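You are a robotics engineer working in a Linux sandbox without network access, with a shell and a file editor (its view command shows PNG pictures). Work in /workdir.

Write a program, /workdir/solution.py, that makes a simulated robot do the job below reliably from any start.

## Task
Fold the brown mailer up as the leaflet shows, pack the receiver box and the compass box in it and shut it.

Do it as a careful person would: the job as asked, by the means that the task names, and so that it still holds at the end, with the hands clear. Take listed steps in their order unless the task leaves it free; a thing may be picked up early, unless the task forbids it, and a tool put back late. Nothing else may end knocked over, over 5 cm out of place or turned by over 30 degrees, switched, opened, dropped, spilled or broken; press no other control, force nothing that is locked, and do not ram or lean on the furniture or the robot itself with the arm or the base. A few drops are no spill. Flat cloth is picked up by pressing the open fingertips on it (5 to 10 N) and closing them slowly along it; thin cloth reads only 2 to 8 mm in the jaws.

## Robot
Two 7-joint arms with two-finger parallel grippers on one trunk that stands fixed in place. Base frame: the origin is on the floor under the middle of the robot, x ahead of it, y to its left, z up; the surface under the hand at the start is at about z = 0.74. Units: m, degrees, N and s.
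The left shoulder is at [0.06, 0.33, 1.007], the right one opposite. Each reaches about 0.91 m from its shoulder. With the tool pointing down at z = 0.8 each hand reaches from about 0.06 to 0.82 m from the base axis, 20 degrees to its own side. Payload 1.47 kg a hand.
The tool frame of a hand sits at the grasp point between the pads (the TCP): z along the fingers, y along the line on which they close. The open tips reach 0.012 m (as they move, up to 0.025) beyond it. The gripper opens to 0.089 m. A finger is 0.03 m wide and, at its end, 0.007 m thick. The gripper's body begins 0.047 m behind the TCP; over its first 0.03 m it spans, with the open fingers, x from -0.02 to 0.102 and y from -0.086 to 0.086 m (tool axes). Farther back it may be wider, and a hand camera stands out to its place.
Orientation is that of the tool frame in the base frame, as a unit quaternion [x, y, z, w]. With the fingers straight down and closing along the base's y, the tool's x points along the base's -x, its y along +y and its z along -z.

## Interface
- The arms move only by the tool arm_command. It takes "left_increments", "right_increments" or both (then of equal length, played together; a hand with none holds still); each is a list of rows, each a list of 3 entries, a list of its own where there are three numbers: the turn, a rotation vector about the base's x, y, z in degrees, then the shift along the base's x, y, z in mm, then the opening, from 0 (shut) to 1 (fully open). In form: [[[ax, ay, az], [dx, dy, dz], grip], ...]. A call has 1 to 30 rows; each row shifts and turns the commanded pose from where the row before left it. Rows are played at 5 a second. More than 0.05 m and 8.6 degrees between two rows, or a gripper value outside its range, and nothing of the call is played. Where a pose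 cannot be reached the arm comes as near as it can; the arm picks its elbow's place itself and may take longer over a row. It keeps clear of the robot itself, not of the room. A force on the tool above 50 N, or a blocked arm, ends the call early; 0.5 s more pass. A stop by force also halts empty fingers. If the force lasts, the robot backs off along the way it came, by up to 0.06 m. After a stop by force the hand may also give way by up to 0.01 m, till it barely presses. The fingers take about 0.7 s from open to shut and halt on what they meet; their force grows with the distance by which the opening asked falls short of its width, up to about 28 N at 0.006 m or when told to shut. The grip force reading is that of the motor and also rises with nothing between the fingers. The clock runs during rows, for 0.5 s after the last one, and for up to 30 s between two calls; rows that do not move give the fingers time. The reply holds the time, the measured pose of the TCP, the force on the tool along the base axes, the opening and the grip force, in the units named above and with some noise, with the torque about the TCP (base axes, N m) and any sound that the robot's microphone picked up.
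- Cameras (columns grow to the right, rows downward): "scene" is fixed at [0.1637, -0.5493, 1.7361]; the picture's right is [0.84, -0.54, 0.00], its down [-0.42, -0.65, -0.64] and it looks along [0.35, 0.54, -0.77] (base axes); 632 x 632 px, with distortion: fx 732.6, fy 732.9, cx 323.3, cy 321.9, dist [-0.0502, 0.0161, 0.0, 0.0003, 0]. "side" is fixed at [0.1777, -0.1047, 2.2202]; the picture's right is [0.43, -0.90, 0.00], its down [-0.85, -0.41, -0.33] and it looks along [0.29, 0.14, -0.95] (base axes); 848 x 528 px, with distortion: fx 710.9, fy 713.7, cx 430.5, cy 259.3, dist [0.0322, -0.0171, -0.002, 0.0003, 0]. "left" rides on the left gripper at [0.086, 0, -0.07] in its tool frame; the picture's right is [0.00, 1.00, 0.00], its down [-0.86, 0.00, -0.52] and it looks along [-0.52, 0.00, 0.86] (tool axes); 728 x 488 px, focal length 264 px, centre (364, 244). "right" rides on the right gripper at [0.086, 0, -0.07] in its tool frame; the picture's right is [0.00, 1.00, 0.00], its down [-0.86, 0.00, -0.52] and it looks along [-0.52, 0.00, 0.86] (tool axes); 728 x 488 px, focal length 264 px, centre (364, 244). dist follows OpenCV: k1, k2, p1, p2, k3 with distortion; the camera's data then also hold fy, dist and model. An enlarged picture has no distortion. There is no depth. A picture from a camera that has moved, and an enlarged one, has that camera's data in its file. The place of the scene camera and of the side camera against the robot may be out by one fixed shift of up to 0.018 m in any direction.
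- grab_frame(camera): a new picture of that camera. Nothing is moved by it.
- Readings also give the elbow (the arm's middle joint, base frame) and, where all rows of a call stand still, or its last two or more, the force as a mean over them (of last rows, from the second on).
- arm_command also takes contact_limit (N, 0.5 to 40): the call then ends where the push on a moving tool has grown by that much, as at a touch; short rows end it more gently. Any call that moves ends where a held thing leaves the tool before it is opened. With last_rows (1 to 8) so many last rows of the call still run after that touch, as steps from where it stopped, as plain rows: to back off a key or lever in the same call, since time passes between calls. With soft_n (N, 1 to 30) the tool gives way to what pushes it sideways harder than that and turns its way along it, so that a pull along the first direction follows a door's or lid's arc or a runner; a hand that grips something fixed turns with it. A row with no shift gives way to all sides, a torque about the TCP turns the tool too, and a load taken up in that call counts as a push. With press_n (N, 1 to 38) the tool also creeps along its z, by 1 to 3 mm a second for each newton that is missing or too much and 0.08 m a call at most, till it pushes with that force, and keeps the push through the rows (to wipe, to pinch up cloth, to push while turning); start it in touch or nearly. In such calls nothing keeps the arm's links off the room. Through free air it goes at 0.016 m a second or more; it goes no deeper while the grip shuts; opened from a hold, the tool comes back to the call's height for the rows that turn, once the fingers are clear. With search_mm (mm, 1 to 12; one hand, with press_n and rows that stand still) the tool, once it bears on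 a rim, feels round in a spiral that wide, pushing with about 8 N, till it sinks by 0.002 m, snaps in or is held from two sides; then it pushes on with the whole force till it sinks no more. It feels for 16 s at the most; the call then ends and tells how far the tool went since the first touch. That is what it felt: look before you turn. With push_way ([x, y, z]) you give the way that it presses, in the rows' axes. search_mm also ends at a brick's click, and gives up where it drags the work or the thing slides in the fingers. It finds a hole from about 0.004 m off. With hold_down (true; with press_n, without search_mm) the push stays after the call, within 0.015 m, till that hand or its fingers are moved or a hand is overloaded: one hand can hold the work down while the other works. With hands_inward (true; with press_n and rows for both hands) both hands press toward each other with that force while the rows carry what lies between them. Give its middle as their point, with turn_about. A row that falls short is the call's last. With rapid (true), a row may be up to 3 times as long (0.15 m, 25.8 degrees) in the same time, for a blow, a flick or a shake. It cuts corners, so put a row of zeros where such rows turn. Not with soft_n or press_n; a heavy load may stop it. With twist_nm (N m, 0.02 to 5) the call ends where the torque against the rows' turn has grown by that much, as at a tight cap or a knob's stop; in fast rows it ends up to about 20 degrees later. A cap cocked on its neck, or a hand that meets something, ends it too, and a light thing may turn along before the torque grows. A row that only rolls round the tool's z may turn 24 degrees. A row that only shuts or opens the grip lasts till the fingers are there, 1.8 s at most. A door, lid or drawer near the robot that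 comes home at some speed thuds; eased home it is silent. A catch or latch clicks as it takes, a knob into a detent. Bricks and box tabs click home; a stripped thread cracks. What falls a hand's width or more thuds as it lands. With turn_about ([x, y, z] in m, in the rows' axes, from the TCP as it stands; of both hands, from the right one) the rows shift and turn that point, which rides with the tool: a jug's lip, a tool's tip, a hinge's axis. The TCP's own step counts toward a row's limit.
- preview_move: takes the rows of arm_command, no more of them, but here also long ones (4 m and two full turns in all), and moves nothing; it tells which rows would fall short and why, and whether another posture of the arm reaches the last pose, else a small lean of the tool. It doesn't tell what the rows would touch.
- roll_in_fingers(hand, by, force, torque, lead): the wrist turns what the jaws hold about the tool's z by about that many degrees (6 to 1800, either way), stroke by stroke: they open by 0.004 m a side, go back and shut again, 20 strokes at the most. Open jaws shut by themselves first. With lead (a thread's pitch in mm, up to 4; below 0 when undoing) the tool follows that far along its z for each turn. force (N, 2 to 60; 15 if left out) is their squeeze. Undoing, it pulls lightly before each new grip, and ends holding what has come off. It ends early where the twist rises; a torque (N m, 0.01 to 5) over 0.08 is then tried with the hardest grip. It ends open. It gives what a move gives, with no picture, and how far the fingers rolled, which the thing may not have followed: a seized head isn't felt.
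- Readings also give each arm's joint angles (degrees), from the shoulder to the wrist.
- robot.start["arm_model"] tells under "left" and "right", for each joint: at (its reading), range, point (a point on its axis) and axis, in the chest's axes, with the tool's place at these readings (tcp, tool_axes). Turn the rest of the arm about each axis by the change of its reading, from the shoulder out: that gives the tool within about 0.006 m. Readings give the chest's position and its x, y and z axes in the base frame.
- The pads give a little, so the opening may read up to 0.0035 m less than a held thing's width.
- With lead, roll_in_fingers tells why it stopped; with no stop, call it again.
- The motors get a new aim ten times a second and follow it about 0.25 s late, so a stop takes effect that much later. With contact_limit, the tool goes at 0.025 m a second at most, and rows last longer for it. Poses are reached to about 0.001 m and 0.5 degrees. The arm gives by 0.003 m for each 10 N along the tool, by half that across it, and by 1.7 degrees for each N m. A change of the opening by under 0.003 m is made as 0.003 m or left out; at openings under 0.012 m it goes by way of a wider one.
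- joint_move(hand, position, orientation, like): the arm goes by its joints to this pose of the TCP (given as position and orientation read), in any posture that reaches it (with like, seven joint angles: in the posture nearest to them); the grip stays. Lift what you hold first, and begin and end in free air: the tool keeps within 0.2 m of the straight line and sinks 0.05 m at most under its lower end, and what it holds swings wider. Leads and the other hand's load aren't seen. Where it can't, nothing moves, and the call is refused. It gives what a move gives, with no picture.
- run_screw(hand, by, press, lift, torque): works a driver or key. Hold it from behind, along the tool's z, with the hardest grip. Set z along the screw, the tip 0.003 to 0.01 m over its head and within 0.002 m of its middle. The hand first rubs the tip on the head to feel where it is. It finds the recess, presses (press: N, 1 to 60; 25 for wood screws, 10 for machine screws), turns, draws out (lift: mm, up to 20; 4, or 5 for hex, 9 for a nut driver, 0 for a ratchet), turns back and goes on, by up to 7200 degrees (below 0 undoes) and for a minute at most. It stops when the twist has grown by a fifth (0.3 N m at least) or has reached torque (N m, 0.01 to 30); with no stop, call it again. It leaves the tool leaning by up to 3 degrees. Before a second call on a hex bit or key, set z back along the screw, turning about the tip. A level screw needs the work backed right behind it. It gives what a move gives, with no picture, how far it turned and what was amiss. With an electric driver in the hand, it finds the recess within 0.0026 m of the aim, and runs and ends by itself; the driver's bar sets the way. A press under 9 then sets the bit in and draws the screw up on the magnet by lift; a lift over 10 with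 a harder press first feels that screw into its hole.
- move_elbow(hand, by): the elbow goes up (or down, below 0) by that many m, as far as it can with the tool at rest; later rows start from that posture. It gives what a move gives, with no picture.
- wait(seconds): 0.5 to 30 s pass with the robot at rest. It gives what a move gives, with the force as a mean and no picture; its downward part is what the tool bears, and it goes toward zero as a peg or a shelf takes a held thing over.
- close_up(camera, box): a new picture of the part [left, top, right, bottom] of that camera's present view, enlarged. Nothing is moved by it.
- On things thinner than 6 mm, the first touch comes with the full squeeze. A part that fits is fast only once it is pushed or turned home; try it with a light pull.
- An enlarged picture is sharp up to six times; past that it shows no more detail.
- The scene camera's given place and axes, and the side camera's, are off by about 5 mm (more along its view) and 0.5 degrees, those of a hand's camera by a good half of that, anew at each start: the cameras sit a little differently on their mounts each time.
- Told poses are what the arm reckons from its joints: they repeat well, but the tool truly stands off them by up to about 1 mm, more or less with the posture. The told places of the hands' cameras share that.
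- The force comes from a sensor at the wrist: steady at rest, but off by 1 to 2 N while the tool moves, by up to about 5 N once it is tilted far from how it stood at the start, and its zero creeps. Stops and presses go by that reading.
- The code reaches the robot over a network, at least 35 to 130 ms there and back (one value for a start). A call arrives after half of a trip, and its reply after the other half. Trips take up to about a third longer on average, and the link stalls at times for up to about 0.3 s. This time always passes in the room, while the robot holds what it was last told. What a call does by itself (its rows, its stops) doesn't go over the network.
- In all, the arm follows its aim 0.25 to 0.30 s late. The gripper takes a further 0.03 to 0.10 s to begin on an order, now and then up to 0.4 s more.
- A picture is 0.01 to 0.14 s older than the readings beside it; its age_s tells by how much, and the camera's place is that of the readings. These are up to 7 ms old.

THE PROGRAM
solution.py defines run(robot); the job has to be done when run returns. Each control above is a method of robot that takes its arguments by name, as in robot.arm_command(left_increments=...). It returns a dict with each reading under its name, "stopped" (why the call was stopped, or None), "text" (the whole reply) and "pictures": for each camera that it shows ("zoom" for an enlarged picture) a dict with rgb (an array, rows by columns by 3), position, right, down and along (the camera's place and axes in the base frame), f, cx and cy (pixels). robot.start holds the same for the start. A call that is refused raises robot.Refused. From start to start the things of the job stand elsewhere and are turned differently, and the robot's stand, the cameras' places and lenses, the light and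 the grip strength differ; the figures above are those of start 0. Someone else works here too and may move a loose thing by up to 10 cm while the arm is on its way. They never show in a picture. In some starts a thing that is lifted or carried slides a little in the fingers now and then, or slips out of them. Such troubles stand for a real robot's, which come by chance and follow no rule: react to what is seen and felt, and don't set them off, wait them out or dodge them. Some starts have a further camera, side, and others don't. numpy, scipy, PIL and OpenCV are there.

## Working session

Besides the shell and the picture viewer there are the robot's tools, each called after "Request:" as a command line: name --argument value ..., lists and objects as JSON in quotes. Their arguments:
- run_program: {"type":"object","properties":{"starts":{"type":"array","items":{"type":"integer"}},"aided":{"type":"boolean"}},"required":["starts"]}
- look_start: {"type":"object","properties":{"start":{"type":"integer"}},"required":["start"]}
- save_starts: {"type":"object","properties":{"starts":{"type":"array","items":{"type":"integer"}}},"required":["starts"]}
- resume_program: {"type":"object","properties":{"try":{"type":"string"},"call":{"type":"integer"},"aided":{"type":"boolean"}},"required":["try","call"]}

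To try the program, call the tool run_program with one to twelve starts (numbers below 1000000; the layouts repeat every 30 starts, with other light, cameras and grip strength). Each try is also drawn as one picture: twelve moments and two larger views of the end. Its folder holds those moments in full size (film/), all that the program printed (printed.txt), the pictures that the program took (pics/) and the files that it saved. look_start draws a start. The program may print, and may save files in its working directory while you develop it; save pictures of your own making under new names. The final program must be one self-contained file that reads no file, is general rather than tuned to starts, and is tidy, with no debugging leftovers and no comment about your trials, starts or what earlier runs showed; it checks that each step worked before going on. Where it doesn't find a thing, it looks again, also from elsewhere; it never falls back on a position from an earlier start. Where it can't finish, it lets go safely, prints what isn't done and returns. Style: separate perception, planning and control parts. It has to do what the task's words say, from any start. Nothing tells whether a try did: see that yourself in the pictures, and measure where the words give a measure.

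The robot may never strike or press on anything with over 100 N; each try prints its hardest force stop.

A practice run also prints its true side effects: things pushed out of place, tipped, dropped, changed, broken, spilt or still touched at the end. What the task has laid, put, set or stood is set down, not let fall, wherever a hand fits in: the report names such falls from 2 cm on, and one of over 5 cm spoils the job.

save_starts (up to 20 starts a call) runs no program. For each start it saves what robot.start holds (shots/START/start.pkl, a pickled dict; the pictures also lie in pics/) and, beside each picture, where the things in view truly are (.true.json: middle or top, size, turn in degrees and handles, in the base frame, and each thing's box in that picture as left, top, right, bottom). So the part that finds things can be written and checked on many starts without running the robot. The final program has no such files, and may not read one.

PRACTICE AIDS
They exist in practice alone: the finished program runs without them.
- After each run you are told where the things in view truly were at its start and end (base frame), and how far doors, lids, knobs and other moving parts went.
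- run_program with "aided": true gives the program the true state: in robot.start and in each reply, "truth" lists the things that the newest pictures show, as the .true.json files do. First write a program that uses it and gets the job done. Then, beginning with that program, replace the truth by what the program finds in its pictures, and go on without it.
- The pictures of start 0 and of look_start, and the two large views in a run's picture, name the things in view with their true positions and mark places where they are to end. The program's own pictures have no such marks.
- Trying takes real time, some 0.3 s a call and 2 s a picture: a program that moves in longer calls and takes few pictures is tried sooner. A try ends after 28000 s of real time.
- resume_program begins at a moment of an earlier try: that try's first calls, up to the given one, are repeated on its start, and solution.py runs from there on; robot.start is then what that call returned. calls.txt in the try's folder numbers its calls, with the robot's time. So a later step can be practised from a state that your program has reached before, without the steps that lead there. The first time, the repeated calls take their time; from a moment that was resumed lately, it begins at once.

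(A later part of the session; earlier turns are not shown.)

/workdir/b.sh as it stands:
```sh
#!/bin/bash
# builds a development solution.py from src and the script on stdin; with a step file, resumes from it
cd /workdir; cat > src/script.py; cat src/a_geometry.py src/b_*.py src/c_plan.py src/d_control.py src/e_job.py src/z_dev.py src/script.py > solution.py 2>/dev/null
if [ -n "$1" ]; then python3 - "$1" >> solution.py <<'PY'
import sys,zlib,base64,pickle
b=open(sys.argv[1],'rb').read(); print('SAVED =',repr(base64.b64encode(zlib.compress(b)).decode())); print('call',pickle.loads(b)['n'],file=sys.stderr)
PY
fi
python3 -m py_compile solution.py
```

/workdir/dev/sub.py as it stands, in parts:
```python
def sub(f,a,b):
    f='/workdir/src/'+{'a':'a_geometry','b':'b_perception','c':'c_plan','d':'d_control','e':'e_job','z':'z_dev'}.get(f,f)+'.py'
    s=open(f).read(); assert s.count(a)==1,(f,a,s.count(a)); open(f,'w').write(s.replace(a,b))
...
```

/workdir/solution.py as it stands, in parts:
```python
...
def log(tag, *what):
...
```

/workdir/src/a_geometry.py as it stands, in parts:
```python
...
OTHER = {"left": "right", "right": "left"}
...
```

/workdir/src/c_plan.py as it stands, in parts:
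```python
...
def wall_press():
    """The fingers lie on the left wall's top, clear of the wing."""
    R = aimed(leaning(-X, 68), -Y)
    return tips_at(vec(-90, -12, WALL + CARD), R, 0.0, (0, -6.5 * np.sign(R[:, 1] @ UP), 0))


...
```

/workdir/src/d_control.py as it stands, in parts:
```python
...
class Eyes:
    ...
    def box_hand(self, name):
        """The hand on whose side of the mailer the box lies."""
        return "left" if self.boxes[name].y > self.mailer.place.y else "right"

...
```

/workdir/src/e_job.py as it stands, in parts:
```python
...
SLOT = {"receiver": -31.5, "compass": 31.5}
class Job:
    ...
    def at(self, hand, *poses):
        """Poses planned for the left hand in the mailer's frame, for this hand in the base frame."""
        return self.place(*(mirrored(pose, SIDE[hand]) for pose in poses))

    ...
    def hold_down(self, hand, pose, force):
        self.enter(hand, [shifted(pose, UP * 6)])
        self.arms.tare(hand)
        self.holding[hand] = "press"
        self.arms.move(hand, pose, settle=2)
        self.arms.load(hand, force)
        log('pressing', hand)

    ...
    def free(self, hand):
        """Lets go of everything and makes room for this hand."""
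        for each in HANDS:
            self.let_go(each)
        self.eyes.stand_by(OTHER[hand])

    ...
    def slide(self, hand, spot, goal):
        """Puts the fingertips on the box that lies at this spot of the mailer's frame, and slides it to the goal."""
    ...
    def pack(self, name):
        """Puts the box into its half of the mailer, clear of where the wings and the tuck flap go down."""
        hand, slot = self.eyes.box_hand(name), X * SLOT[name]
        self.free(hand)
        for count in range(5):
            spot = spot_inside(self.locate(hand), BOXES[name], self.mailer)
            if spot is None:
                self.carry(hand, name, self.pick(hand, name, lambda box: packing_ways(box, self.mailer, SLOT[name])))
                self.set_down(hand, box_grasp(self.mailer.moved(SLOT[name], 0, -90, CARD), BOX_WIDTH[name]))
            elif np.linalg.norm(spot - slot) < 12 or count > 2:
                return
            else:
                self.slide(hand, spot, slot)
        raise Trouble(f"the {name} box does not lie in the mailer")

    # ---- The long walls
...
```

```bash
cd /workdir; cat src/d_control.py src/z_dev.py src/script.py; cat dev/sub.py dev/lg.sh
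```

```text
# ======================================================================================
# Control
# ======================================================================================

class Arms:
    """Moves the hands through poses in the base frame and keeps the newest readings."""

    def __init__(self, robot):
        self.robot, self.reading = robot, robot.start
        self.aim = {hand: self.pose(hand) for hand in HANDS}
        self.zero = {hand: np.zeros(3) for hand in HANDS}
        self.model = {hand: Kinematics(robot.start, hand) for hand in HANDS}
        self.trail = {hand: [] for hand in HANDS}
        self.clicks = 0

    def pose(self, hand):
        r = self.reading
        return Pose(np.array(r[hand + "_position"]) * 1000,
                    Rotation.from_quat(r[hand + "_orientation"]).as_matrix(), r[hand + "_opening"] * 1000)

    def force(self, hand):
        return self.reading[hand + "_force"] - self.zero[hand]

    def joints(self, hand):
        return np.array(self.reading[hand + "_joint angles"])

    def call(self, name, **arguments):
        try:
            self.reading = getattr(self.robot, name)(**arguments)
        except self.robot.Refused as refusal:
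            raise Trouble(f"the robot refused {name}: {refusal}") from None
        self.clicks += sum(line.count("click") for line in self.reading["text"].splitlines() if line.startswith("heard"))

    def body(self, hand):
        return self.model[hand].body(self.joints(hand))

    def picture(self, hand):
        self.wait(0.5)
        return self.robot.grab_frame(camera=hand)["pictures"][hand]

    def resume(self, hand):
        self.aim[hand] = self.pose(hand)._replace(gap=self.aim[hand].gap)

    @staticmethod
    def rows(last, poses, pace):
        """The path cut into steps that are no longer than pace."""
        for goal in poses:
            twist = turn_between(last.R, goal.R)
            count = int(np.ceil(max(np.linalg.norm(goal.p - last.p) / pace, np.linalg.norm(twist) / min(8, pace), 1e-6)))
            for t in np.arange(1, count + 1) / count:
                yield Pose(last.p + t * (goal.p - last.p), Rotation.from_rotvec(twist * t, degrees=True).as_matrix() @ last.R,
                           last.gap + t * (goal.gap - last.gap))
            last = goal

    def note(self, hand, poses):
        """Keeps the way that the hand has come, without its loops."""
        trail = self.trail[hand]
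        for pose in poses:
            met = next((i for i, old in enumerate(trail) if np.abs(old.p - pose.p).max() < 6 and apart(old, pose) < 6), None)
            trail[:] = trail + [pose] if met is None else trail[:met + 1]

    def follow(self, hand, poses, pace=25, settle=0, **options):
        """Plays the path; tells whether it was played to its end."""
        rows = list(self.rows(self.aim[hand], poses, pace))
        rows += rows[-1:] * settle
        while rows:
            batch, rows, borne = [self.aim[hand], *rows[:30]], rows[30:], self.force(OTHER[hand])
            increments = [[turn_between(old.R, new.R).round(4).tolist(), (new.p - old.p).round(3).tolist(), float(np.clip(new.gap / JAW, 0, 1))]
                          for old, new in zip(batch, batch[1:])]
            self.call("arm_command", **{hand + "_increments": increments}, **options)
            self.aim[hand], stop = batch[-1], self.reading["stopped"] or ""
            if not stop and "out of reach" not in self.reading["text"]:
                self.note(hand, batch)
                continue
            reached = int(np.argmin([apart(pose, self.pose(hand)._replace(gap=pose.gap)) for pose in batch]))
            self.note(hand, batch[:reached + 1])
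            self.aim[hand] = batch[reached]
            self.resume(hand)
            if "passed its limit" in stop:
                self.resume(OTHER[hand])
            elif stop and borne[2] - self.force(OTHER[hand])[2] > 5:
                # A stop also takes the push off the hand that holds the work down.
                self.resume(OTHER[hand])
                self.load(OTHER[hand], borne[2])
            if "held thing left" not in stop:
                return False
            rows = list(self.rows(self.aim[hand], batch[max(reached, 1):] + rows, pace))
        return True

    def retrace(self, hand):
        """Goes back the way that the hand has come since it was last clear."""
        way = self.trail[hand][::-1]
        self.follow(hand, way, pace=8)
        self.trail[hand] = []

    def move(self, hand, *poses, **options):
        if not self.follow(hand, poses, **options):
            raise Trouble(f"the {hand} hand was stopped: {self.reading['stopped'] or 'out of reach'}")

    def shift(self, hand, by, **options):
        self.move(hand, shifted(self.aim[hand], by), **options)

    def grip(self, hand, gap):
        self.move(hand, self.aim[hand]._replace(gap=gap), settle=2)

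    def pinch(self, hand, least, most):
        """Shuts the jaws on something whose thickness lies between these."""
        self.grip(hand, 0)
        if not least <= self.pose(hand).gap <= most:
            raise Trouble(f"the {hand} jaws shut to {self.pose(hand).gap:.1f} mm")

    def travel(self, hand, poses, blocks):
        """Goes by the joints, round the blocks, to the first pose, in a posture that suits all of them."""
        model, goal = self.model[hand], poses[0]
        _, q = model.posture(poses)
        if q is None:
            raise Trouble(f"the {hand} arm cannot reach")
        here = self.aim[hand]
        for away, end in model.detours(here, self.joints(hand), goal, q, blocks, self.body(OTHER[hand])):
            if apart(self.aim[hand], shifted(here, away)) > 1 and not self.follow(hand, [shifted(here, away)], pace=45):
                continue
            if abs(goal.gap - self.aim[hand].gap) > 1:
                self.grip(hand, goal.gap)
                here = here._replace(gap=goal.gap)
            try:
                self.call("joint_move", hand=hand, position=((goal.p + away) / 1000).tolist(),
                          orientation=Rotation.from_matrix(goal.R).as_quat().tolist(), like=end.tolist())
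            except Trouble:
                log('refused')
                continue
            self.resume(hand)
            self.trail[hand] = []
            if self.reading["stopped"]:
                break
            if apart(self.aim[hand], goal) > 2:
                self.move(hand, goal, pace=45)
            self.trail[hand] = []
            return
        raise Trouble(f"the {hand} arm found no free way")

    def tare(self, hand):
        self.move(hand, self.aim[hand], settle=2)
        self.zero[hand] = self.zero[hand] + self.force(hand)

    def bear(self, hand, force):
        """One step toward feeling this force on the tool."""
        self.shift(hand, (self.force(hand) - force) * vec(0.5, 0.5, 0.45), pace=2, settle=2)

    def load(self, hand, force):
        """Bears down with this force, step by step, so that what lies under the tool is not dragged along."""
        for level in (*steps(0, force, 7)[1:], force):
            self.bear(hand, UP * level)

    def steer(self, hand, point, step):
        """One step toward having the tool truly at the point, whatever the arm gives."""
        self.shift(hand, np.clip(point - self.pose(hand).p, -step, step), pace=2, settle=2)

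    def relax(self, hand):
        """Takes the load off the arm where it stands."""
        self.move(hand, shifted(self.pose(hand), -UP)._replace(gap=self.aim[hand].gap), pace=4, settle=1)

    def wait(self, seconds):
        self.call("wait", seconds=seconds)


class Eyes:
    """Takes the hands' cameras to where they see, and keeps what is known of the things."""

    def __init__(self, arms):
        self.arms, self.cameras = arms, {hand: Camera() for hand in HANDS}
        self.table, self.mailer, self.boxes = None, None, {}
        self.loose, self.unsure = set(), {}

    def blocks(self):
        """What a travelling arm has to keep clear of."""
        blocks = [Block(Place(0, 0, 0), vec(300, -2000, -50), vec(2000, 2000, 0))]
        if self.mailer:
            height = 225 if self.mailer.angles.get("back") else 65
            blocks.append(Block(self.mailer.place, vec(-140, -70, 0), vec(140, 75, height)))
        return blocks

    def expect(self, angles, loose=True):
        """Notes creases that have been folded; the loose ones are measured anew at each look."""
        self.mailer = self.mailer._replace(angles={**self.mailer.angles, **angles})
        self.loose = self.loose | set(angles) if loose else self.loose - set(angles)

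    def doubt(self, crease, most=130):
        """Notes a crease that may stand at any angle up to most till the next look."""
        self.unsure[crease] = steps(most, 0, 6)

    def stand_by(self, hand):
        pose = Pose(vec(420, 0, TABLE + 260) + OUTWARD[hand] * 400, aimed(UP, X), 0.0)
        if np.linalg.norm(self.arms.aim[hand].p - pose.p) > 20:
            self.arms.travel(hand, [pose], self.blocks())

    def view(self, hand, eye=None, target=None, up=X):
        """A picture from eye, or from where the hand is."""
        if eye is not None:
            self.arms.travel(hand, [viewpoint(eye, target, up)], self.blocks())
        return View(self.arms.picture(hand), self.cameras[hand], self.arms.body(OTHER[hand]))

    def overviews(self):
        """More and more pictures of the whole table."""
        views = []
        for ahead, aside in ((540, 240), (460, 170), (580, 340)):
            for hand in HANDS:
                spot = vec(ahead, 0, TABLE) + OUTWARD[hand] * aside
                views.append(self.view(hand, spot + UP * 450, spot - OUTWARD[hand] * 70))
            self.table = self.table or Table(views)
            yield [view.confined(self.table.edge) for view in views]

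    def seek(self, what, shape, size, *known):
        """Looks for the thing over the whole table, in known pictures first. Returns its state and the pictures."""
        for views in chain(known, self.overviews()):
            fit = search_table(views, shape, size)
            log('seek ' + what, fit)
            if fit.share > 0.4 and fit.found > 20:
                return fit.state, views
        raise Trouble(f"the {what} was not found")

    def survey(self):
        """Finds the table's edge and the blank, sets the cameras right by the blank, and finds the boxes."""
        self.mailer, views = self.seek("blank", MAILER, 240)
        middle = self.mailer.place.point((0, 50, 0))
        for hand in HANDS:
            out = OUTWARD[hand]
            self.stand_by(OTHER[hand])
            views.append(self.view(hand, middle + out * 90 + UP * 330, middle + out * 70, unit(X * 0.2 - out)))
            views.append(self.view(hand, middle - X * 30 + out * 40 + UP * 300, middle - X * 60, unit(X + out * 0.6)))
        fit = fit_outline([view.confined(self.table.edge) for view in views], MAILER, self.mailer, calibrate=True)
        log('calibrated', fit)
        boxes = {name: self.seek(name + " box", shape, 50, views)[0] for name, shape in BOXES.items()}
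        self.mailer, self.boxes = fit.state, {name: state.place for name, state in boxes.items()}
        self.table.clear([(MAILER, self.mailer), *((BOXES[name], state) for name, state in boxes.items())])

    def find_mailer(self, hand, inside=False):
        """Measures the mailer's place and its loose creases, and returns the picture.
        With inside, the look is from behind the front wall."""
        for eye, target in ((vec(-60, 130, 300), vec(-30, 40, 0)), (vec(-110, 200, 260), vec(-50, 60, 0)), (vec(-20, 200, 380), vec(0, 80, 0))):
            mirror, back = vec(1, OUTWARD[hand][1], 1), self.mailer.place.R @ Y
            origin = self.mailer.place.origin + back * inside * max(0, 10 - (eye * mirror) @ back)
            views = [self.view(hand, origin + eye * mirror, origin + target * mirror).confined(self.table.edge)]
            for moved in (False, True):
                state = search_mailer(views, self.mailer) if moved else self.mailer
                for name in MAILER.panels:
                    if name in self.unsure or name in self.loose & {"front", "back"}:
                        angles = self.unsure.get(name, state.angles.get(name, 0) + vec(0, 4, -4, 8, -8, 12, -12, 16, -16))
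                        state = state._replace(angles={**state.angles, name: search_angle(views, MAILER, state, name, angles)})
                fit = fit_outline(views, MAILER, state, sorted(self.loose | set(self.unsure)))
                log('look', fit, hand, views)
                if fit.share > 0.7 and fit.found > 50:
                    self.mailer, self.loose, self.unsure = fit.state, self.loose | set(self.unsure), {}
                    return views[0]
        raise Trouble("the mailer was not found")

    def box_hand(self, name):
        """The hand on whose side of the mailer the box lies."""
        return "left" if self.boxes[name].y > self.mailer.place.y else "right"

    def cramped(self, box):
        """Whether the open hand would meet the standing lid or a wall at this place."""
        return "back" in self.mailer.angles and clearance(np.array([[*box.origin, 100]]), self.blocks()[-1]) < 0

    def find_box(self, hand, name):
        """Looks at the box from close by; if it has gone, over the whole table first.
        Next to the mailer it may lean or be half hidden."""
        for count, offset in enumerate((vec(-30, 0, 290), vec(-30, 0, 290), OUTWARD[hand] * 90 + UP * 280)):
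            if count == 1:
                self.boxes[name] = self.seek(name + " box", BOXES[name], 50)[0].place
                self.stand_by(OTHER[hand])
            spot = self.boxes[name].origin
            view = self.view(hand, spot + offset, spot - X * 60).confined(self.table.edge)
            fit = search_box([view], BOXES[name], self.boxes[name], 120)
            log(name, fit)
            if fit.share > 0.6 and fit.found > 20 or self.cramped(fit.state.place) and fit.found > 10:
                self.boxes[name] = fit.state.place
                return fit.state.place
        raise Trouble(f"the {name} box was not found")

    def still_there(self, hand, name):
        """Looks from where the hand is whether the box lies where it was found."""
        fit = fit_outline([self.view(hand)], BOXES[name], State(self.boxes[name], {}))
        log(name, fit)
        return fit.share > 0.35 and fit.found > 12 and fit.state.place.near(self.boxes[name], 6, 6)


from PIL import Image
import pickle, time, sys
np.set_printoptions(precision=1, suppress=True, linewidth=200, legacy='1.25')
DEV = dict(T={}, shots=[], n=0, out=[])
def say(*a): DEV['out'].append(' '.join(str(x) for x in a))
def tell(*a): say(*a); print(*a)
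def _take(r):
    for t in r.get('truth') or []:
        o = DEV['T'].get(t['name'])
        if o and t['name'].endswith('box') and np.linalg.norm(np.subtract(o['centre'], t['centre'])) > .006 and not t['name'][:-4] in DEV['job'].holding.values(): say(f"   MOVED [{DEV['n']}]", t['name'], o['centre'], t['centre'], t['yaw'])
    for t in r.get('truth') or []: DEV['T'][t['name'].replace('brown mailer ', '')] = dict(t, n=DEV['n'])
_call = Arms.call
def _call2(self, name, **k):
    _call(self, name, **k); r = self.reading; DEV['n'] += 1; _take(r)
    for l in r['text'].split('\n'):
        if 'heard' in l: say(f"   SOUND [{DEV['n']}]", l)
    if r['stopped']: say(f"   STOPPED [{DEV['n']}]", r['stopped'][:110])
    if 'out of reach' in r['text']: say(f"   REACH [{DEV['n']}]", [l for l in r['text'].split('\n') if 'out of reach' in l][0][:200])
Arms.call = _call2
_picture = Arms.picture
def _picture2(self, hand):
    p = _picture(self, hand); DEV['n'] += 1; DEV['pic'] = p; return p
Arms.picture = _picture2
def short(n): return ''.join(w[0] for w in n.split()).upper() if ' ' in n else n
def truths(): return ' '.join(f"{short(n)}={t['now']:.0f}{'' if t.get('n',0)>=DEV['n']-2 else '?'}" for n, t in sorted(DEV['T'].items()) if 'now' in t and abs(t['now']) > 1.5)
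def log(tag, *what):
    j = DEV['job']; a = j.arms; T = DEV['T']; o = f"[{DEV['n']} t{a.reading['time']:.0f}] {tag}"
    if what and isinstance(what[0], Fit):
        for f in what:
            if not isinstance(f, Fit): continue
            p = f.state.place; o += f" | {p.x:.1f} {p.y:.1f} {p.yaw:.1f} n{f.found} s{f.share:.2f}"
        f = what[0]; p = f.state.place; m = T.get('brown mailer' if tag in ('look', 'seek blank', 'calibrated') else tag.replace('seek ', '').replace(' box', '') + ' box')
        if m: o += f" err {p.local(np.array(m['centre']) * 1000)[:2]} {wrap(m['yaw'] - p.yaw, 180):.1f}"
        if tag == 'look':
            o += f" {what[1]} " + ' '.join(f"{short(n)}={v:.0f}" for n, v in f.state.angles.items() if n in j.eyes.loose or v != j.eyes.mailer.angles.get(n)) + ' || ' + truths()
            v = what[2][0]; im = DEV['pic']['rgb'].copy(); _, _, px, nr = v.contour(MAILER, f.state)
            if len(px):
                w, fo, t = find_edges(v.evidence(MAILER), px, nr, 3)
                for q, ff, tt, ww in zip(px, fo, t, w): cv2.circle(im, tuple(np.int32(q * 8)), 8, (0, 255, 0) if ff and abs(ww) < 1.5 else (255, 0, 0) if tt else (0, 0, 255), -1, shift=3)
            Image.fromarray(im).save(f"look{DEV['n']:03d}.jpg", quality=90)
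        say(o); return
    if tag.startswith('inside'): return say(o, *what, *(f"| {n[0]} {j.mailer.local(np.array(T[n + ' box']['centre']) * 1000)} y{T[n + ' box']['yaw'] - j.mailer.yaw:.0f} t{T[n + ' box'].get('tilt')}" for n in BOXES if n + ' box' in T))
    if not j.eyes.mailer or not what: return say(o)
    R = j.mailer.R
    for h in what:
        p = a.pose(h)
        o += f" |{h[0]} e{(p.p - a.aim[h].p) @ R} F{a.force(h) @ R} g{p.gap:.1f}/{a.aim[h].gap:.0f}"
    m = T.get('brown mailer')
    say(o, '|', truths(), *(('| off', j.mailer.local(np.array(m['centre']) * 1000), f"{m['yaw'] - j.mailer.yaw:.0f} tilt {m['tilt']}") if m else ()))
def snapshot(j, i):
    e = j.eyes; pl = lambda p: p and (p.x, p.y, p.yaw, p.height)
    d = dict(step=i, n=DEV['n'], cams={h: (c.mount, c.table) for h, c in e.cameras.items()}, table=e.table and e.table.__dict__, mailer=e.mailer and (pl(e.mailer.place), e.mailer.angles), loose=e.loose, unsure=e.unsure,
             boxes={n: pl(p) for n, p in e.boxes.items()}, goal=pl(j.goal), holding=dict(j.holding), aim={h: tuple(j.arms.aim[h]) for h in HANDS}, zero=j.arms.zero, trail={h: [tuple(p) for p in t] for h, t in j.arms.trail.items()}, T=DEV['T'],
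             site=pl(j.site), extra={k: v for k, v in j.__dict__.items() if k not in ('arms', 'eyes', 'goal', 'holding', 'site')})
    pickle.dump(d, open(f'step{i:02d}.pkl', 'wb'))
def restore(j, d):
    e = j.eyes; DEV['n'] = d['n']; DEV['T'] = d['T']
    for h, (m, t) in d['cams'].items(): e.cameras[h].mount, e.cameras[h].table = m, t
    e.table = Table.__new__(Table); e.table.__dict__ = d['table']; e.mailer = State(Place(*d['mailer'][0]), d['mailer'][1]); e.loose = d['loose']; e.unsure = d.get('unsure', {})
    e.boxes = {n: Place(*p) for n, p in d['boxes'].items()}; j.goal = Place(*d['goal']); j.holding = d['holding']; j.arms.aim = {h: Pose(*p) for h, p in d['aim'].items()}; j.arms.zero = d['zero']
    j.site = d.get('site') and Place(*d['site']); j.__dict__.update(d['extra']); j.arms.trail = {h: [Pose(*p) for p in t] for h, t in d.get('trail', dict(left=[], right=[])).items()}
def run(robot):
    for t in robot.start.get('truth') or []: DEV['T'][t['name'].replace('brown mailer ', '')] = t
    j = DEV['job'] = Job(robot); t0 = time.time(); first = 0
    if SAVED:
        import base64, zlib; d = pickle.loads(zlib.decompress(base64.b64decode(SAVED))); restore(j, d); first = d['step']
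    try:
        script(j, first)
    except Trouble as e:
        tell(f"TROUBLE [{DEV['n']}]", e); log('end', 'left', 'right')
    finally:
        print(f"real {time.time() - t0:.0f} s, cpu {time.process_time():.0f}")
        open('log.txt', 'w').write('\n'.join(DEV['out']) + '\n')
def go(j, first=0, last=99):
    for i, (what, step) in enumerate(j.steps()):
        if first <= i <= last:
            snapshot(j, i); say(f"== {i} {what} [{DEV['n']}]")
            if not j.attempt(what, step): j.attempt('clear', j.withdraw, False); raise Trouble('gave up')
    if last == 99: j.attempt('clear', j.withdraw, False); tell('DONE', truths())
def script(j, first): go(j, first)
SAVED = None
def script(j, first):
    arms, eyes = j.arms, j.eyes
    real = Job.carry
    def where(name):
        eyes.view("left"); t = DEV['T'][name + ' box']
        return f"{j.mailer.local(np.array(t['centre']) * 1000)} yaw {t['yaw'] - j.mailer.yaw:.0f} tilt {t.get('tilt')}"
    for name, x, z in DROPS:
        done = []
        def carry(self, hand, name, way):
            if done: return real(self, hand, name, way)
            done.append(1)
            real(self, hand, name, way[:-2])
            if z > 50:
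                arms.move(hand, way[-2]); a, b = way[-2], way[-1]
                t = (150 - x) / (150 - 31.5); n = 5
                rows = [Pose(a.p + (b.p - a.p) * k / n, turn(UP, turn_between(a.R, b.R)[2] * k / n) @ a.R, 0.0 if k / n <= t else 80.0) for k in (t * n, min(n, t * n + 1), min(n, t * n + 1.5))]
                arms.move(hand, *rows, settle=2)
            else:
                p = way[-3]; s = SIDE[hand]
                arms.move(hand, shifted(p, j.mailer.R @ vec(-s * (165 - x), -z, 0))); arms.grip(hand, 70)
            eyes.boxes[name] = Place(*arms.pose(hand).p[:2], 0)
            self.let_go(hand)
            raise Trouble('dropped on purpose')
        Job.carry = carry
        say('== 99 drop', name, x, z)
        ok = j.attempt('pack', partial(j.pack, name))
        Job.carry = real
        tell(name, x, z, ok, where(name))
        if not ok: return
        # out again, by the truth
        hand = eyes.box_hand(name) if 0 else {'receiver': 'left', 'compass': 'right'}[name]
        t = DEV['T'][name + ' box']; s = SIDE[hand]
        if t['centre'][2] > .754: return
        yaw = j.mailer.yaw - 90 + wrap(t['yaw'] - j.mailer.yaw + 90, 90)
        across = abs(wrap(t['yaw'] - yaw, 180)) > 45
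        w = {'receiver': 75 if across else 45, 'compass': 54}[name]
        box = Place(t['centre'][0] * 1000, t['centre'][1] * 1000, yaw, CARD)
        j.free(hand)
        if (name, x, z) == DROPS[-1]: return
        j.pinch(hand, name, [box_grasp(box, w)], min(88, w + 14), 30, 80)
        way = [box_grasp(p, w) for p in (box.moved(0, 0, 0, 76), j.mailer.moved(s * 165, -15, -90 - 20 * s, 78), j.mailer.moved(s * 290, -15, -90 - 30 * s, 15))]
        arms.move(hand, *way); j.set_down(hand, shifted(way[-1], -UP * 15)); eyes.boxes[name] = j.mailer.moved(s * 290, -15)
DROPS = [('receiver', 150, -20), ('receiver', 130, 76), ('receiver', 105, 76), ('receiver', 90, 76), ('receiver', 75, 76), ('receiver', 55, 76)]
def sub(f,a,b):
    f='/workdir/src/'+{'a':'a_geometry','b':'b_perception','c':'c_plan','d':'d_control','e':'e_job','z':'z_dev'}.get(f,f)+'.py'
    s=open(f).read(); assert s.count(a)==1,(f,a,s.count(a)); open(f,'w').write(s.replace(a,b))
def between(f,a,b,new):
    f='/workdir/src/'+{'a':'a_geometry','b':'b_perception','c':'c_plan','d':'d_control','e':'e_job','z':'z_dev'}.get(f,f)+'.py'
    s=open(f).read(); assert s.count(a)==1,(f,a,s.count(a)); i=s.index(a); k=s.index(b,i) if b else len(s); open(f,'w').write(s[:i]+new+s[k:])
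#!/bin/bash
# lg.sh RUNDIR [from-step]: a short log
sed -n "/== ${2:-[0-9]*} /,\$p" /workdir/runs/$1*/log.txt | grep -v "prise \|changed by as much" | sed 's/ | off.*//; s/LLW=10?\? //; s/ \(L\|R\)\(B\|F\)E=\(89\|90\|91\)?\?//g; s/ \(L\|R\)\(IW\|OW\|WT\)=\(90\|91\)?\?//g; s/  */ /g; s/\[ /[/g' | cut -c1-${3:-200}
```

```bash
cd /workdir; python3 - <<'E'
exec(open('dev/sub.py').read())
sub('e','''        hand, slot = self.eyes.box_hand(name), X * SLOT[name]
        self.free(hand)
        for count in range(5):
            spot = spot_inside''','''        hand, slot = self.eyes.box_hand(name), X * SLOT[name]
        for count in range(5):
            self.free(hand)
            spot = spot_inside''')
sub('e','''            else:
                self.slide(hand, spot, slot)
''','''            else:
                self.hold_down(OTHER[hand], *self.at(OTHER[hand], wall_press()), 12)
                self.slide(hand, spot, slot)
''')
E
sed -i "s/^DROPS = .*/DROPS = [('receiver', 105, 76), ('receiver', 90, 76), ('receiver', 75, 76), ('receiver', 55, 76)]/" dev/drop_exp.py; sed -i 's/min(88, w + 14)/min(88, w + 20)/' dev/drop_exp.py; ls runs/061_start44/*.pkl; cat dev/drop_exp.py | ./b.sh runs/061_start44/step13.pkl
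```

```text
runs/061_start44/step00.pkl
runs/061_start44/step01.pkl
runs/061_start44/step02.pkl
runs/061_start44/step03.pkl
runs/061_start44/step04.pkl
runs/061_start44/step05.pkl
runs/061_start44/step06.pkl
runs/061_start44/step07.pkl
runs/061_start44/step08.pkl
runs/061_start44/step09.pkl
runs/061_start44/step10.pkl
runs/061_start44/step11.pkl
runs/061_start44/step12.pkl
runs/061_start44/step13.pklcall 407
```

Request:
resume_program --try "runs/061_start44" --call 407 --aided true

```text
start 44: the program crashed; ended at 971 s after 0 calls; force stops 0; side effects: dx mailer left side is still touched; dx mailer left inner is still touched; picture: runs/063_start44/film.png
truly, at the start (base frame, m): brown mailer middle [0.543, 0.124, 0.741], turned -56.0 degrees; receiver box middle [0.531, 0.391, 0.748], turned -152.0 degrees; brown mailer inside top [0.547, 0.127, 0.743], turned -56.0 degrees; compass box middle [0.55, -0.223, 0.748], turned -30.0 degrees; brown mailer right front ear middle [0.537, -0.018, 0.741], turned to -0.0 degrees (shut 90.0, open 0.0); brown mailer front wall middle [0.472, 0.076, 0.741], turned to 0.0 degrees (shut 90.0, open 0.0); brown mailer left inner wall middle [0.438, 0.28, 0.741], turned to 0.0 degrees (shut 90.0, open 0.0); brown mailer left wall top middle [0.456, 0.254, 0.741], turned to 0.0 degrees (shut 90.0, open 0.0); brown mailer left front ear middle [0.409, 0.172, 0.741], turned to -0.0 degrees (shut 90.0, open 0.0); brown mailer left outer wall middle [0.474, 0.226, 0.741], turned to -0.0 degrees (shut 90.0, open 0.0); brown mailer right outer wall middle [0.612, 0.022, 0.741], turned to -0.0 degrees (shut 90.0, open 0.0); brown mailer right wall top middle [0.63, -0.005, 0.741], turned to 0.0 degrees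 (shut 90.0, open 0.0); brown mailer right inner wall middle [0.648, -0.032, 0.741], turned to 0.0 degrees (shut 90.0, open 0.0); brown mailer left back ear middle [0.549, 0.267, 0.741], turned to 0.0 degrees (shut 90.0, open 0.0); brown mailer right back ear middle [0.678, 0.076, 0.741], turned to 0.0 degrees (shut 90.0, open 0.0); brown mailer back wall middle [0.615, 0.172, 0.741], turned to -0.0 degrees (shut 90.0, open 0.0)
truly, at the end (base frame, m): brown mailer middle [0.518, -0.001, 0.742], turned -89.0 degrees; receiver box middle [0.531, 0.391, 0.748], turned -152.0 degrees; brown mailer inside top [0.522, 0.0, 0.743], turned -89.0 degrees; compass box middle [0.688, -0.237, 0.748], turned -30.0 degrees; brown mailer left front ear middle [0.485, 0.089, 0.77], turned to 89.5 degrees (shut 90.0, open 0.0); brown mailer left wall top middle [0.517, 0.09, 0.801], turned to 88.7 degrees (shut 90.0, open 0.0); brown mailer left inner wall middle [0.517, 0.086, 0.772], turned to 91.7 degrees (shut 90.0, open 0.0); brown mailer left outer wall middle [0.517, 0.093, 0.771], turned to 89.6 degrees (shut 90.0, open 0.0); brown mailer left back ear middle [0.549, 0.09, 0.77], turned to 89.5 degrees (shut 90.0, open 0.0); brown mailer front wall middle [0.461, -0.001, 0.771], turned to 89.5 degrees (shut 90.0, open 0.0); brown mailer left lid wing middle [0.574, 0.104, 0.856], turned to 2.4 degrees (shut 90.0, open 0.0); brown mailer back wall middle [0.575, 0.0, 0.771], turned to 89.5 degrees (shut 90.0, open 0.0); brown mailer lid middle [0.576, 0.0, 0.855], turned to -0.9 degrees (shut 90.0, open 0.0); brown mailer right wall top middle [0.519, -0.091, 0.801], turned to 90.0 degrees (shut 90.0, open 0.0); brown mailer right lid wing middle [0.577, -0.103, 0.856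], turned to 0.4 degrees (shut 90.0, open 0.0); brown mailer tuck flap middle [0.578, 0.0, 0.936], turned to -0.0 degrees (shut 90.0, open 0.0)
truly, parts that move: brown mailer right front ear turns from 90 (shut) to 0 (open) degrees: -0 at the start, -0 to -0 on the way, -0 at the end; brown mailer front wall turns from 90 (shut) to 0 (open) degrees: 0 at the start, 0 to 89.5 on the way, 89.5 at the end; brown mailer left inner wall turns from 90 (shut) to 0 (open) degrees: 0 at the start, 0 to 91.7 on the way, 91.7 at the end; brown mailer left wall top turns from 90 (shut) to 0 (open) degrees: 0 at the start, 0 to 88.7 on the way, 88.7 at the end; brown mailer left front ear turns from 90 (shut) to 0 (open) degrees: -0 at the start, -0 to 89.5 on the way, 89.5 at the end; brown mailer left outer wall turns from 90 (shut) to 0 (open) degrees: -0 at the start, -0 to 89.6 on the way, 89.6 at the end; brown mailer right outer wall turns from 90 (shut) to 0 (open) degrees: -0 at the start, -0 to -0 on the way, -0 at the end; brown mailer right wall top turns from 90 (shut) to 0 (open) degrees: 0 at the start, 0 to 90 on the way, 90 at the end
real 0 s, cpu 1
Traceback (most recent call last):
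  File "solution.py", line 1762, in run
    script(j, first)
    ~~~~~~^^^^^^^^^^
  File "solution.py", line 1782, in script
    for name, x, z in DROPS:
                      ^^^^^
NameError: name 'DROPS' is not defined
```

```bash
cd /workdir; tail -3 dev/drop_exp.py; (cat dev/drop_exp.py; echo "DROPS = [('receiver', 105, 76), ('receiver', 90, 76), ('receiver', 75, 76), ('receiver', 55, 76)]") | ./b.sh runs/061_start44/step13.pkl; grep -c DROPS solution.py
```

```text
        j.pinch(hand, name, [box_grasp(box, w)], min(88, w + 20), 30, 80)
        way = [box_grasp(p, w) for p in (box.moved(0, 0, 0, 76), j.mailer.moved(s * 165, -15, -90 - 20 * s, 78), j.mailer.moved(s * 290, -15, -90 - 30 * s, 15))]
        arms.move(hand, *way); j.set_down(hand, shifted(way[-1], -UP * 15)); eyes.boxes[name] = j.mailer.moved(s * 290, -15)
3call 407
```

Request:
resume_program --try "runs/061_start44" --call 407 --aided true

```text
start 44: the program ran to its end; ended at 1690 s after 371 calls; force stops 0; side effects: dx receiver was dropped, not set down; receiver box was let fall 7 cm into its place; picture: runs/064_start44/film.png
truly, at the start (base frame, m): brown mailer middle [0.543, 0.124, 0.741], turned -56.0 degrees; receiver box middle [0.531, 0.391, 0.748], turned -152.0 degrees; brown mailer inside top [0.547, 0.127, 0.743], turned -56.0 degrees; compass box middle [0.55, -0.223, 0.748], turned -30.0 degrees; brown mailer right front ear middle [0.537, -0.018, 0.741], turned to -0.0 degrees (shut 90.0, open 0.0); brown mailer front wall middle [0.472, 0.076, 0.741], turned to 0.0 degrees (shut 90.0, open 0.0); brown mailer left inner wall middle [0.438, 0.28, 0.741], turned to 0.0 degrees (shut 90.0, open 0.0); brown mailer left wall top middle [0.456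, 0.254, 0.741], turned to 0.0 degrees (shut 90.0, open 0.0); brown mailer left front ear middle [0.409, 0.172, 0.741], turned to -0.0 degrees (shut 90.0, open 0.0); brown mailer left outer wall middle [0.474, 0.226, 0.741], turned to -0.0 degrees (shut 90.0, open 0.0); brown mailer right outer wall middle [0.612, 0.022, 0.741], turned to -0.0 degrees (shut 90.0, open 0.0); brown mailer right wall top middle [0.63, -0.005, 0.741], turned to 0.0 degrees (shut 90.0, open 0.0); brown mailer right inner wall middle [0.648, -0.032, 0.741], turned to 0.0 degrees (shut 90.0, open 0.0); brown mailer left back ear middle [0.549, 0.267, 0.741], turned to 0.0 degrees (shut 90.0, open 0.0); brown mailer right back ear middle [0.678, 0.076, 0.741], turned to 0.0 degrees (shut 90.0, open 0.0); brown mailer back wall middle [0.615, 0.172, 0.741], turned to -0.0 degrees (shut 90.0, open 0.0)
truly, at the end (base frame, m): brown mailer middle [0.519, -0.002, 0.741], turned -90.0 degrees; receiver box middle [0.518, 0.033, 0.751], turned -175.0 degrees; brown mailer inside top [0.523, -0.002, 0.743], turned -90.0 degrees; compass box middle [0.688, -0.237, 0.748], turned -30.0 degrees; brown mailer left wall top middle [0.518, 0.088, 0.801], turned to 87.4 degrees (shut 90.0, open 0.0); brown mailer left lid wing middle [0.575, 0.102, 0.856], turned to 2.6 degrees (shut 90.0, open 0.0); brown mailer tuck flap middle [0.578, -0.002, 0.936], turned to -0.0 degrees (shut 90.0, open 0.0); brown mailer left inner wall middle [0.518, 0.084, 0.772], turned to 91.9 degrees (shut 90.0, open 0.0); brown mailer left outer wall middle [0.518, 0.091, 0.771], turned to 89.5 degrees (shut 90.0, open 0.0); brown mailer lid middle [0.577, -0.002, 0.855], turned to -0.7 degrees (shut 90.0, open 0.0); brown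 mailer front wall middle [0.462, -0.003, 0.771], turned to 89.7 degrees (shut 90.0, open 0.0); brown mailer back wall middle [0.576, -0.002, 0.771], turned to 89.7 degrees (shut 90.0, open 0.0); brown mailer right wall top middle [0.52, -0.093, 0.801], turned to 90.1 degrees (shut 90.0, open 0.0); brown mailer right front ear middle [0.488, -0.093, 0.77], turned to 89.5 degrees (shut 90.0, open 0.0); brown mailer right lid wing middle [0.578, -0.105, 0.856], turned to 0.3 degrees (shut 90.0, open 0.0); brown mailer right inner wall middle [0.52, -0.089, 0.771], turned to 89.2 degrees (shut 90.0, open 0.0)
truly, parts that move: brown mailer right front ear turns from 90 (shut) to 0 (open) degrees: -0 at the start, -0 to 90 on the way, 89.5 at the end; brown mailer front wall turns from 90 (shut) to 0 (open) degrees: 0 at the start, 0 to 89.7 on the way, 89.7 at the end; brown mailer left inner wall turns from 90 (shut) to 0 (open) degrees: 0 at the start, 0 to 91.9 on the way, 91.9 at the end; brown mailer left wall top turns from 90 (shut) to 0 (open) degrees: 0 at the start, 0 to 88.7 on the way, 87.4 at the end; brown mailer left front ear turns from 90 (shut) to 0 (open) degrees: -0 at the start, -0 to 89.5 on the way, 89.5 at the end; brown mailer left outer wall turns from 90 (shut) to 0 (open) degrees: -0 at the start, -0 to 89.6 on the way, 89.5 at the end; brown mailer right outer wall turns from 90 (shut) to 0 (open) degrees: -0 at the start, -0 to 90.3 on the way, 89.5 at the end; brown mailer right wall top turns from 90 (shut) to 0 (open) degrees: 0 at the start, 0 to 90.1 on the way, 90.1 at the end
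Trying to pack: dropped on purpose.
receiver 105 76 True [-30.6  -2.4  11. ] yaw -90 tilt 180
Trying to pack: dropped on purpose.
receiver 90 76 True [-35.2  -1.6  11. ] yaw -85 tilt 180
Trying to pack: dropped on purpose.
receiver 75 76 True [-34.6  -2.9  11. ] yaw -90 tilt 0
Trying to pack: dropped on purpose.
receiver 55 76 True [-34.   -1.9  11. ] yaw -86 tilt 0
real 770 s, cpu 54
```

```bash
cd /workdir; dev/lg.sh 064_start44 99 150 | sed 's/ || .*//; s/ | BW.*//'
```

```text
== 99 drop receiver 105 76
[418 t992] look | 519.4 0.6 -89.1 n213 s0.91 err [1.6 -1.4] 0.1 left back=91 lid=-2 LW=2 RW=1
[418 t992] inside 0.00 0.00 | r [-390.2 18. 8. ] y-63 t0 | c [240.3 164.7 8. ] y59 t0
[423 t1000] receiver | 530.0 391.8 27.5 n61 s0.98 err [0.6 -1.2] 0.5
[426 t1007] receiver | 530.5 392.8 27.8 n39 s0.81 err [-0.4 -1.9] 0.2
[429 t1016] picked receiver |l e[-0.2 -0.9 0.3] F[0.2 -0.1 -0.3] g44.4/0
[439 t1030] TROUBLE dropped on purpose |l e[-0.3 -1. -0.1] F[0.1 -0.1 -0.7] g85.8/85 |r e[-0.4 0.1 0.1] F[0.1 -0.2 -0.3] g0.0/0
[448 t1045] look | 519.0 -0.1 -89.2 n243 s0.93 err [0.9 -1.1] 0.2 right back=90 lid=-2 LW=2 RW=1
[456 t1059] look | 519.3 0.7 -89.0 n217 s0.92 err [1.7 -1.4] -0.0 left back=91 lid=-2 LW=2 RW=1
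[456 t1059] inside 0.00 0.19 [-124. -34. 19.] | r [-149.6 -15.7 84. ] y-65 t0 | c [240.6 164.5 8. ] y59 t0
[461 t1066] receiver | 483.9 143.6 12.3 n48 s1.00 err [18. 2.6] 13.7
 MOVED [466] receiver box [0.501, 0.15, 0.824] [0.533, 0.177, 0.748] -168.0
[468 t1082] touching |l e[-0.1 0.2 -0.7] F[0.5 -0.3 0.1] g0.0/0
[469 t1086] slid box |l e[-0.1 0.6 -0.6] F[0.5 -0.1 0. ] g0.0/0
[475 t1095] receiver | 533.1 177.9 12.6 n48 s1.00 err [-0.3 -0.9] -0.6
[482 t1111] touching |l e[0.2 -0.3 1.9] F[-0.1 0.4 3.7] g0.0/0
 MOVED [483] receiver box [0.533, 0.177, 0.748] [0.532, 0.262, 0.748] -167.0
[483 t1114] slid box |l e[0.8 -0.1 1.8] F[1.2 -0.7 5.1] g0.0/0
[489 t1123] receiver | 531.4 263.4 12.7 n58 s1.00 err [0.5 -0.5] 0.3
[494 t1132] receiver | 532.1 264.4 12.7 n43 s0.90 err [-0.4 -1.4] 0.3
[497 t1141] picked receiver |l e[0.4 0.1 -0.2] F[0.6 0.1 0.2] g44.4/0
[504 t1154] set down |l e[0. 0. 0.] F[0.2 0.3 0.5] g44.4/0
[512 t1168] look | 519.9 0.4 -89.1 n217 s0.92 err [1.4 -1.9] 0.1 left back=91 lid=-2 LW=2 RW=1
[512 t1168] inside 0.94 0.00 [-33.5 -1.5 19. ] | r [-30.6 -2.4 11. ] y-90 t180 | c [240. 164.4 8. ] y59 t0
receiver 105 76 True [-30.6 -2.4 11. ] yaw -90 tilt 180
[520 t1187] pinched receiver |l e[0.1 -0.4 0.5] F[0.2 -0. 0.3] g44.4/0
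[522 t1193] set down |l e[0. 0. 0.] F[0.3 -0.3 0.6] g44.4/0
== 99 drop receiver 90 76
[530 t1207] look | 519.8 0.2 -89.1 n216 s0.94 err [1.2 -1.8] 0.1 left back=91 lid=-3 LW=2 RW=1
[530 t1207] inside 0.00 0.00 | r [-290. -13.4 8. ] y-61 t180 | c [239.8 164.5 8. ] y59 t0
[535 t1215] receiver | 501.4 290.5 -149.5 n62 s1.00 err [-0.3 0.7] -0.5
[538 t1222] receiver | 501.6 291.4 -149.5 n39 s0.81 err [0.4 1.4] -0.5
[541 t1230] picked receiver |l e[0.3 -1.4 -0.4] F[0.3 -0.2 0.4] g44.4/0
[549 t1241] TROUBLE dropped on purpose |l e[-0. -0.8 -0.7] F[0.2 -0. -0.3] g85.8/85 |r e[-0.2 -0.1 0.3] F[0. -0. -0.2] g0.0/0
[558 t1257] look | 519.4 -0.3 -89.4 n252 s0.95 err [0.7 -1.4] 0.4 right back=90 lid=-2 LW=2 RW=0
[566 t1270] look | 519.7 0.1 -89.1 n212 s0.92 err [1.1 -1.7] 0.1 left back=91 lid=-2 LW=2 RW=1
[566 t1270] inside 0.88 0.00 [-54.5 -5. 19. ] | r [-53. -4.9 11. ] y-85 t180 | c [239.6 164.7 8. ] y59 t0
[575 t1291] pressing |r e[0.5 1.2 4.9] F[0.7 -0.3 10.1] g0.0/0
[585 t1314] touching |l e[0.7 0.5 1.9] F[-0.9 -0.9 3.6] g0.0/0
 MOVED [586] receiver box [0.514, 0.053, 0.751] [0.519, 0.034, 0.751] -174.0
[586 t1315] slid box |l e[-0.4 1.2 1.8] F[-2.6 -0.5 4.7] g0.0/0
[600 t1340] look | 520.1 -0.2 -89.1 n210 s0.91 err [0.8 -1.1] 0.1 left back=91 lid=-2 LW=2 RW=1
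[600 t1340] inside 0.93 0.00 [-37.5 -1. 19. ] | r [-35.2 -1.6 11. ] y-85 t180 | c [239.3 164.4 8. ] y59 t0
receiver 90 76 True [-35.2 -1.6 11. ] yaw -85 tilt 180
[608 t1359] pinched receiver |l e[-0.6 -0.2 -0.8] F[-0.5 -0.2 0.5] g44.4/0
[610 t1365] set down |l e[0. 0. 0.] F[0. 0.4 0.2] g44.4/0
== 99 drop receiver 75 76
[618 t1379] look | 520.2 -0.2 -89.0 n212 s0.91 err [0.8 -1.2] 0.0 left back=91 lid=-2 LW=2 RW=1
[618 t1379] inside 0.00 0.00 | r [-290.4 -12.3 8. ] y-60 t180 | c [239.6 163.8 8. ] y59 t0
[623 t1387] receiver | 502.3 291.0 -148.9 n62 s1.00 err [-0.1 1.2] -0.1
[626 t1394] receiver | 502.6 291.6 -149.0 n40 s0.83 err [0.5 1.5] 0.0
[629 t1403] picked receiver |l e[-0.2 0.1 0.3] F[-0.1 -0.1 -0.1] g44.4/0
[637 t1414] TROUBLE dropped on purpose |l e[-0.6 0.3 0.2] F[0. 0. 0.] g85.8/85 |r e[-0.1 0. 0.1] F[1.8 -1.2 -0.7] g0.0/0
[646 t1430] look | 519.8 -0.3 -89.3 n246 s0.96 err [0.7 -0.8] 0.3 right back=91 lid=-2 LW=2 RW=0
[654 t1443] look | 520.2 -0.3 -89.0 n222 s0.93 err [0.7 -1.2] 0.0 left back=91 lid=-2 LW=2 RW=1
[654 t1443] inside 0.47 0.00 [-45.5 -6. 19. ] | r [-43.4 -5.5 11. ] y-89 t0 | c [239.5 163.7 8. ] y59 t0
[663 t1463] pressing |r e[-0.7 1.4 5.7] F[0.7 -1.1 11.6] g0.0/0
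[673 t1485] touching |l e[0.6 1.2 1.7] F[-0.9 -1.2 3.5] g0.0/0
 MOVED [674] receiver box [0.515, 0.043, 0.751] [0.518, 0.034, 0.751] -179.0
[674 t1486] slid box |l e[0.9 0.1 1.7] F[-1.4 -1.1 4.3] g0.0/0
[688 t1511] look | 520.4 -0.5 -89.2 n213 s0.92 err [1.4 -1.4] 0.2 left back=91 lid=-2 LW=2 RW=1
[688 t1511] inside 0.48 0.00 [-37.5 -3. 19. ] | r [-34.6 -2.9 11. ] y-90 t0 | c [238.7 164.5 8. ] y59 t0
receiver 75 76 True [-34.6 -2.9 11. ] yaw -90 tilt 0
[696 t1531] pinched receiver |l e[0.4 0.4 -0.9] F[0.1 -0. 0.5] g44.4/0
[698 t1537] set down |l e[0. 0. 0.] F[-0.2 -0.2 1. ] g44.4/0
== 99 drop receiver 55 76
[706 t1551] look | 520.6 -1.0 -89.1 n218 s0.93 err [1. -1.6] 0.1 left back=91 lid=-2 LW=2 RW=1
[706 t1551] inside 0.00 0.00 | r [-290.2 -13.2 8. ] y-60 t0 | c [238.6 163.7 8. ] y59 t0
[711 t1559] receiver | 502.3 289.2 -149.7 n52 s0.98 err [-0.5 0.5] 0.7
[714 t1568] receiver | 502.9 290.3 -149.4 n39 s0.81 err [0.5 1.2] 0.4
[717 t1578] picked receiver |l e[0.7 -0.6 0.2] F[-0. -0.1 0.5] g44.4/0
[725 t1588] TROUBLE dropped on purpose |l e[0.3 -1. -0.4] F[0.1 0.3 0.2] g85.8/85 |r e[-0.4 0.4 0. ] F[2.1 -1.2 -0.8] g0.0/0
[734 t1604] look | 520.0 -1.0 -89.5 n253 s0.95 err [1. -1.] 0.5 right back=91 lid=-2 LW=2 RW=0
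[742 t1618] look | 520.5 -0.8 -89.1 n218 s0.92 err [1.2 -1.5] 0.1 left back=91 lid=-2 LW=2 RW=1
[742 t1618] inside 0.44 0.00 [-51.5 -6.5 19. ] | r [-49.9 -6.7 11. ] y-85 t0 | c [238.7 163.9 8. ] y59 t0
[751 t1638] pressing |r e[-0.7 1.1 5.7] F[0.5 -2.7 11.7] g0.0/0
[761 t1660] touching |l e[0.1 0.2 1.9] F[-0.4 -0.6 3.5] g0.0/0
 MOVED [762] receiver box [0.513, 0.049, 0.751] [0.518, 0.033, 0.751] -174.0
[762 t1662] slid box |l e[-0.6 -0.3 2. ] F[-1.5 -0.9 4.2] g0.0/0
[776 t1687] look | 520.4 -0.9 -89.2 n219 s0.92 err [1. -1.4] -0.8 left back=91 lid=-2 LW=2 RW=1
[776 t1687] inside 0.48 0.00 [-36.5 -2. 19. ] | r [-34. -1.9 11. ] y-86 t0 | c [238.4 164.3 8. ] y59 t0
receiver 55 76 True [-34. -1.9 11. ] yaw -86 tilt 0
```

```bash
cd /workdir; cat > final.sh <<'E'
#!/bin/bash
# builds the final solution.py from src
cd /workdir; cat src/a_geometry.py src/b_perception.py src/c_plan.py src/d_control.py src/e_job.py | grep -v '^ *log(' > solution.py
python3 -m py_compile solution.py && python3 dev/unused.py solution.py; wc -l solution.py
E
chmod +x final.sh
cat > dev/unused.py <<'E'
import ast,sys,re,collections
src=open(sys.argv[1]).read(); t=ast.parse(src)
loads=collections.Counter()
for n in ast.walk(t):
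    if isinstance(n,ast.Name) and isinstance(n.ctx,ast.Load): loads[n.id]+=1
    if isinstance(n,ast.Attribute) and isinstance(n.ctx,ast.Load): loads[n.attr]+=1
for n in ast.walk(t):
    if isinstance(n,(ast.FunctionDef,ast.ClassDef)) and not loads[n.name] and not n.name.startswith('__'): print('unused def',n.name)
    if isinstance(n,ast.Attribute) and isinstance(n.ctx,ast.Store) and not loads[n.attr]: print('unused attr',n.attr)
    if isinstance(n,(ast.Import,ast.ImportFrom)):
        for a in n.names:
            if not loads[a.asname or a.name]: print('unused import',a.name)
    if isinstance(n,ast.FunctionDef):
        l={m.id for m in ast.walk(n) if isinstance(m,ast.Name) and isinstance(m.ctx,ast.Load)}
        s={m.id for m in ast.walk(n) if isinstance(m,ast.Name) and isinstance(m.ctx,ast.Store)}|{a.arg for a in n.args.args}
        for v in s-l-{'_','self'}: print('unused local',n.name,v)
for n in t.body:
    if isinstance(n,ast.Assign):
        for m in ast.walk(n):
            if isinstance(m,ast.Name) and isinstance(m.ctx,ast.Store) and not loads[m.id]: print('unused const',m.id)
import builtins
defined={n.id for n in ast.walk(t) if isinstance(n,ast.Name) and isinstance(n.ctx,ast.Store)}|{n.name for n in ast.walk(t) if isinstance(n,(ast.FunctionDef,ast.ClassDef))}|{n.arg for n in ast.walk(t) if isinstance(n,ast.arg)}|{a.asname or a.name for n in ast.walk(t) if isinstance(n,(ast.Import,ast.ImportFrom)) for a in n.names}|{n.name for n in ast.walk(t) if isinstance(n,ast.ExceptHandler)}|set(dir(builtins))
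print('undefined',{n.id for n in ast.walk(t) if isinstance(n,ast.Name)}-defined)
print('long lines',[(i+1,len(l)) for i,l in enumerate(src.split('\n')) if len(l)>140])
print(re.findall(r'.*(?:truth|log\(|open\().*',src))
E
./final.sh; ls pics | head -30; ls *.png *.jpg 2>/dev/null
```

```text
unused local search_place score
unused def run
unused const TUCK
undefined set()
long lines [(340, 142), (345, 155), (586, 142), (784, 144), (942, 144), (1110, 144), (1375, 147)]
['        logs = np.log(cv2.GaussianBlur(picture["rgb"].astype(np.float32), (0, 0), 0.6) + 4)']
1665 solution.py
grip.png
m.png
outline.png
scenes0.png
scenes1.png
scenes2.png
sheet.png
tops.png
```

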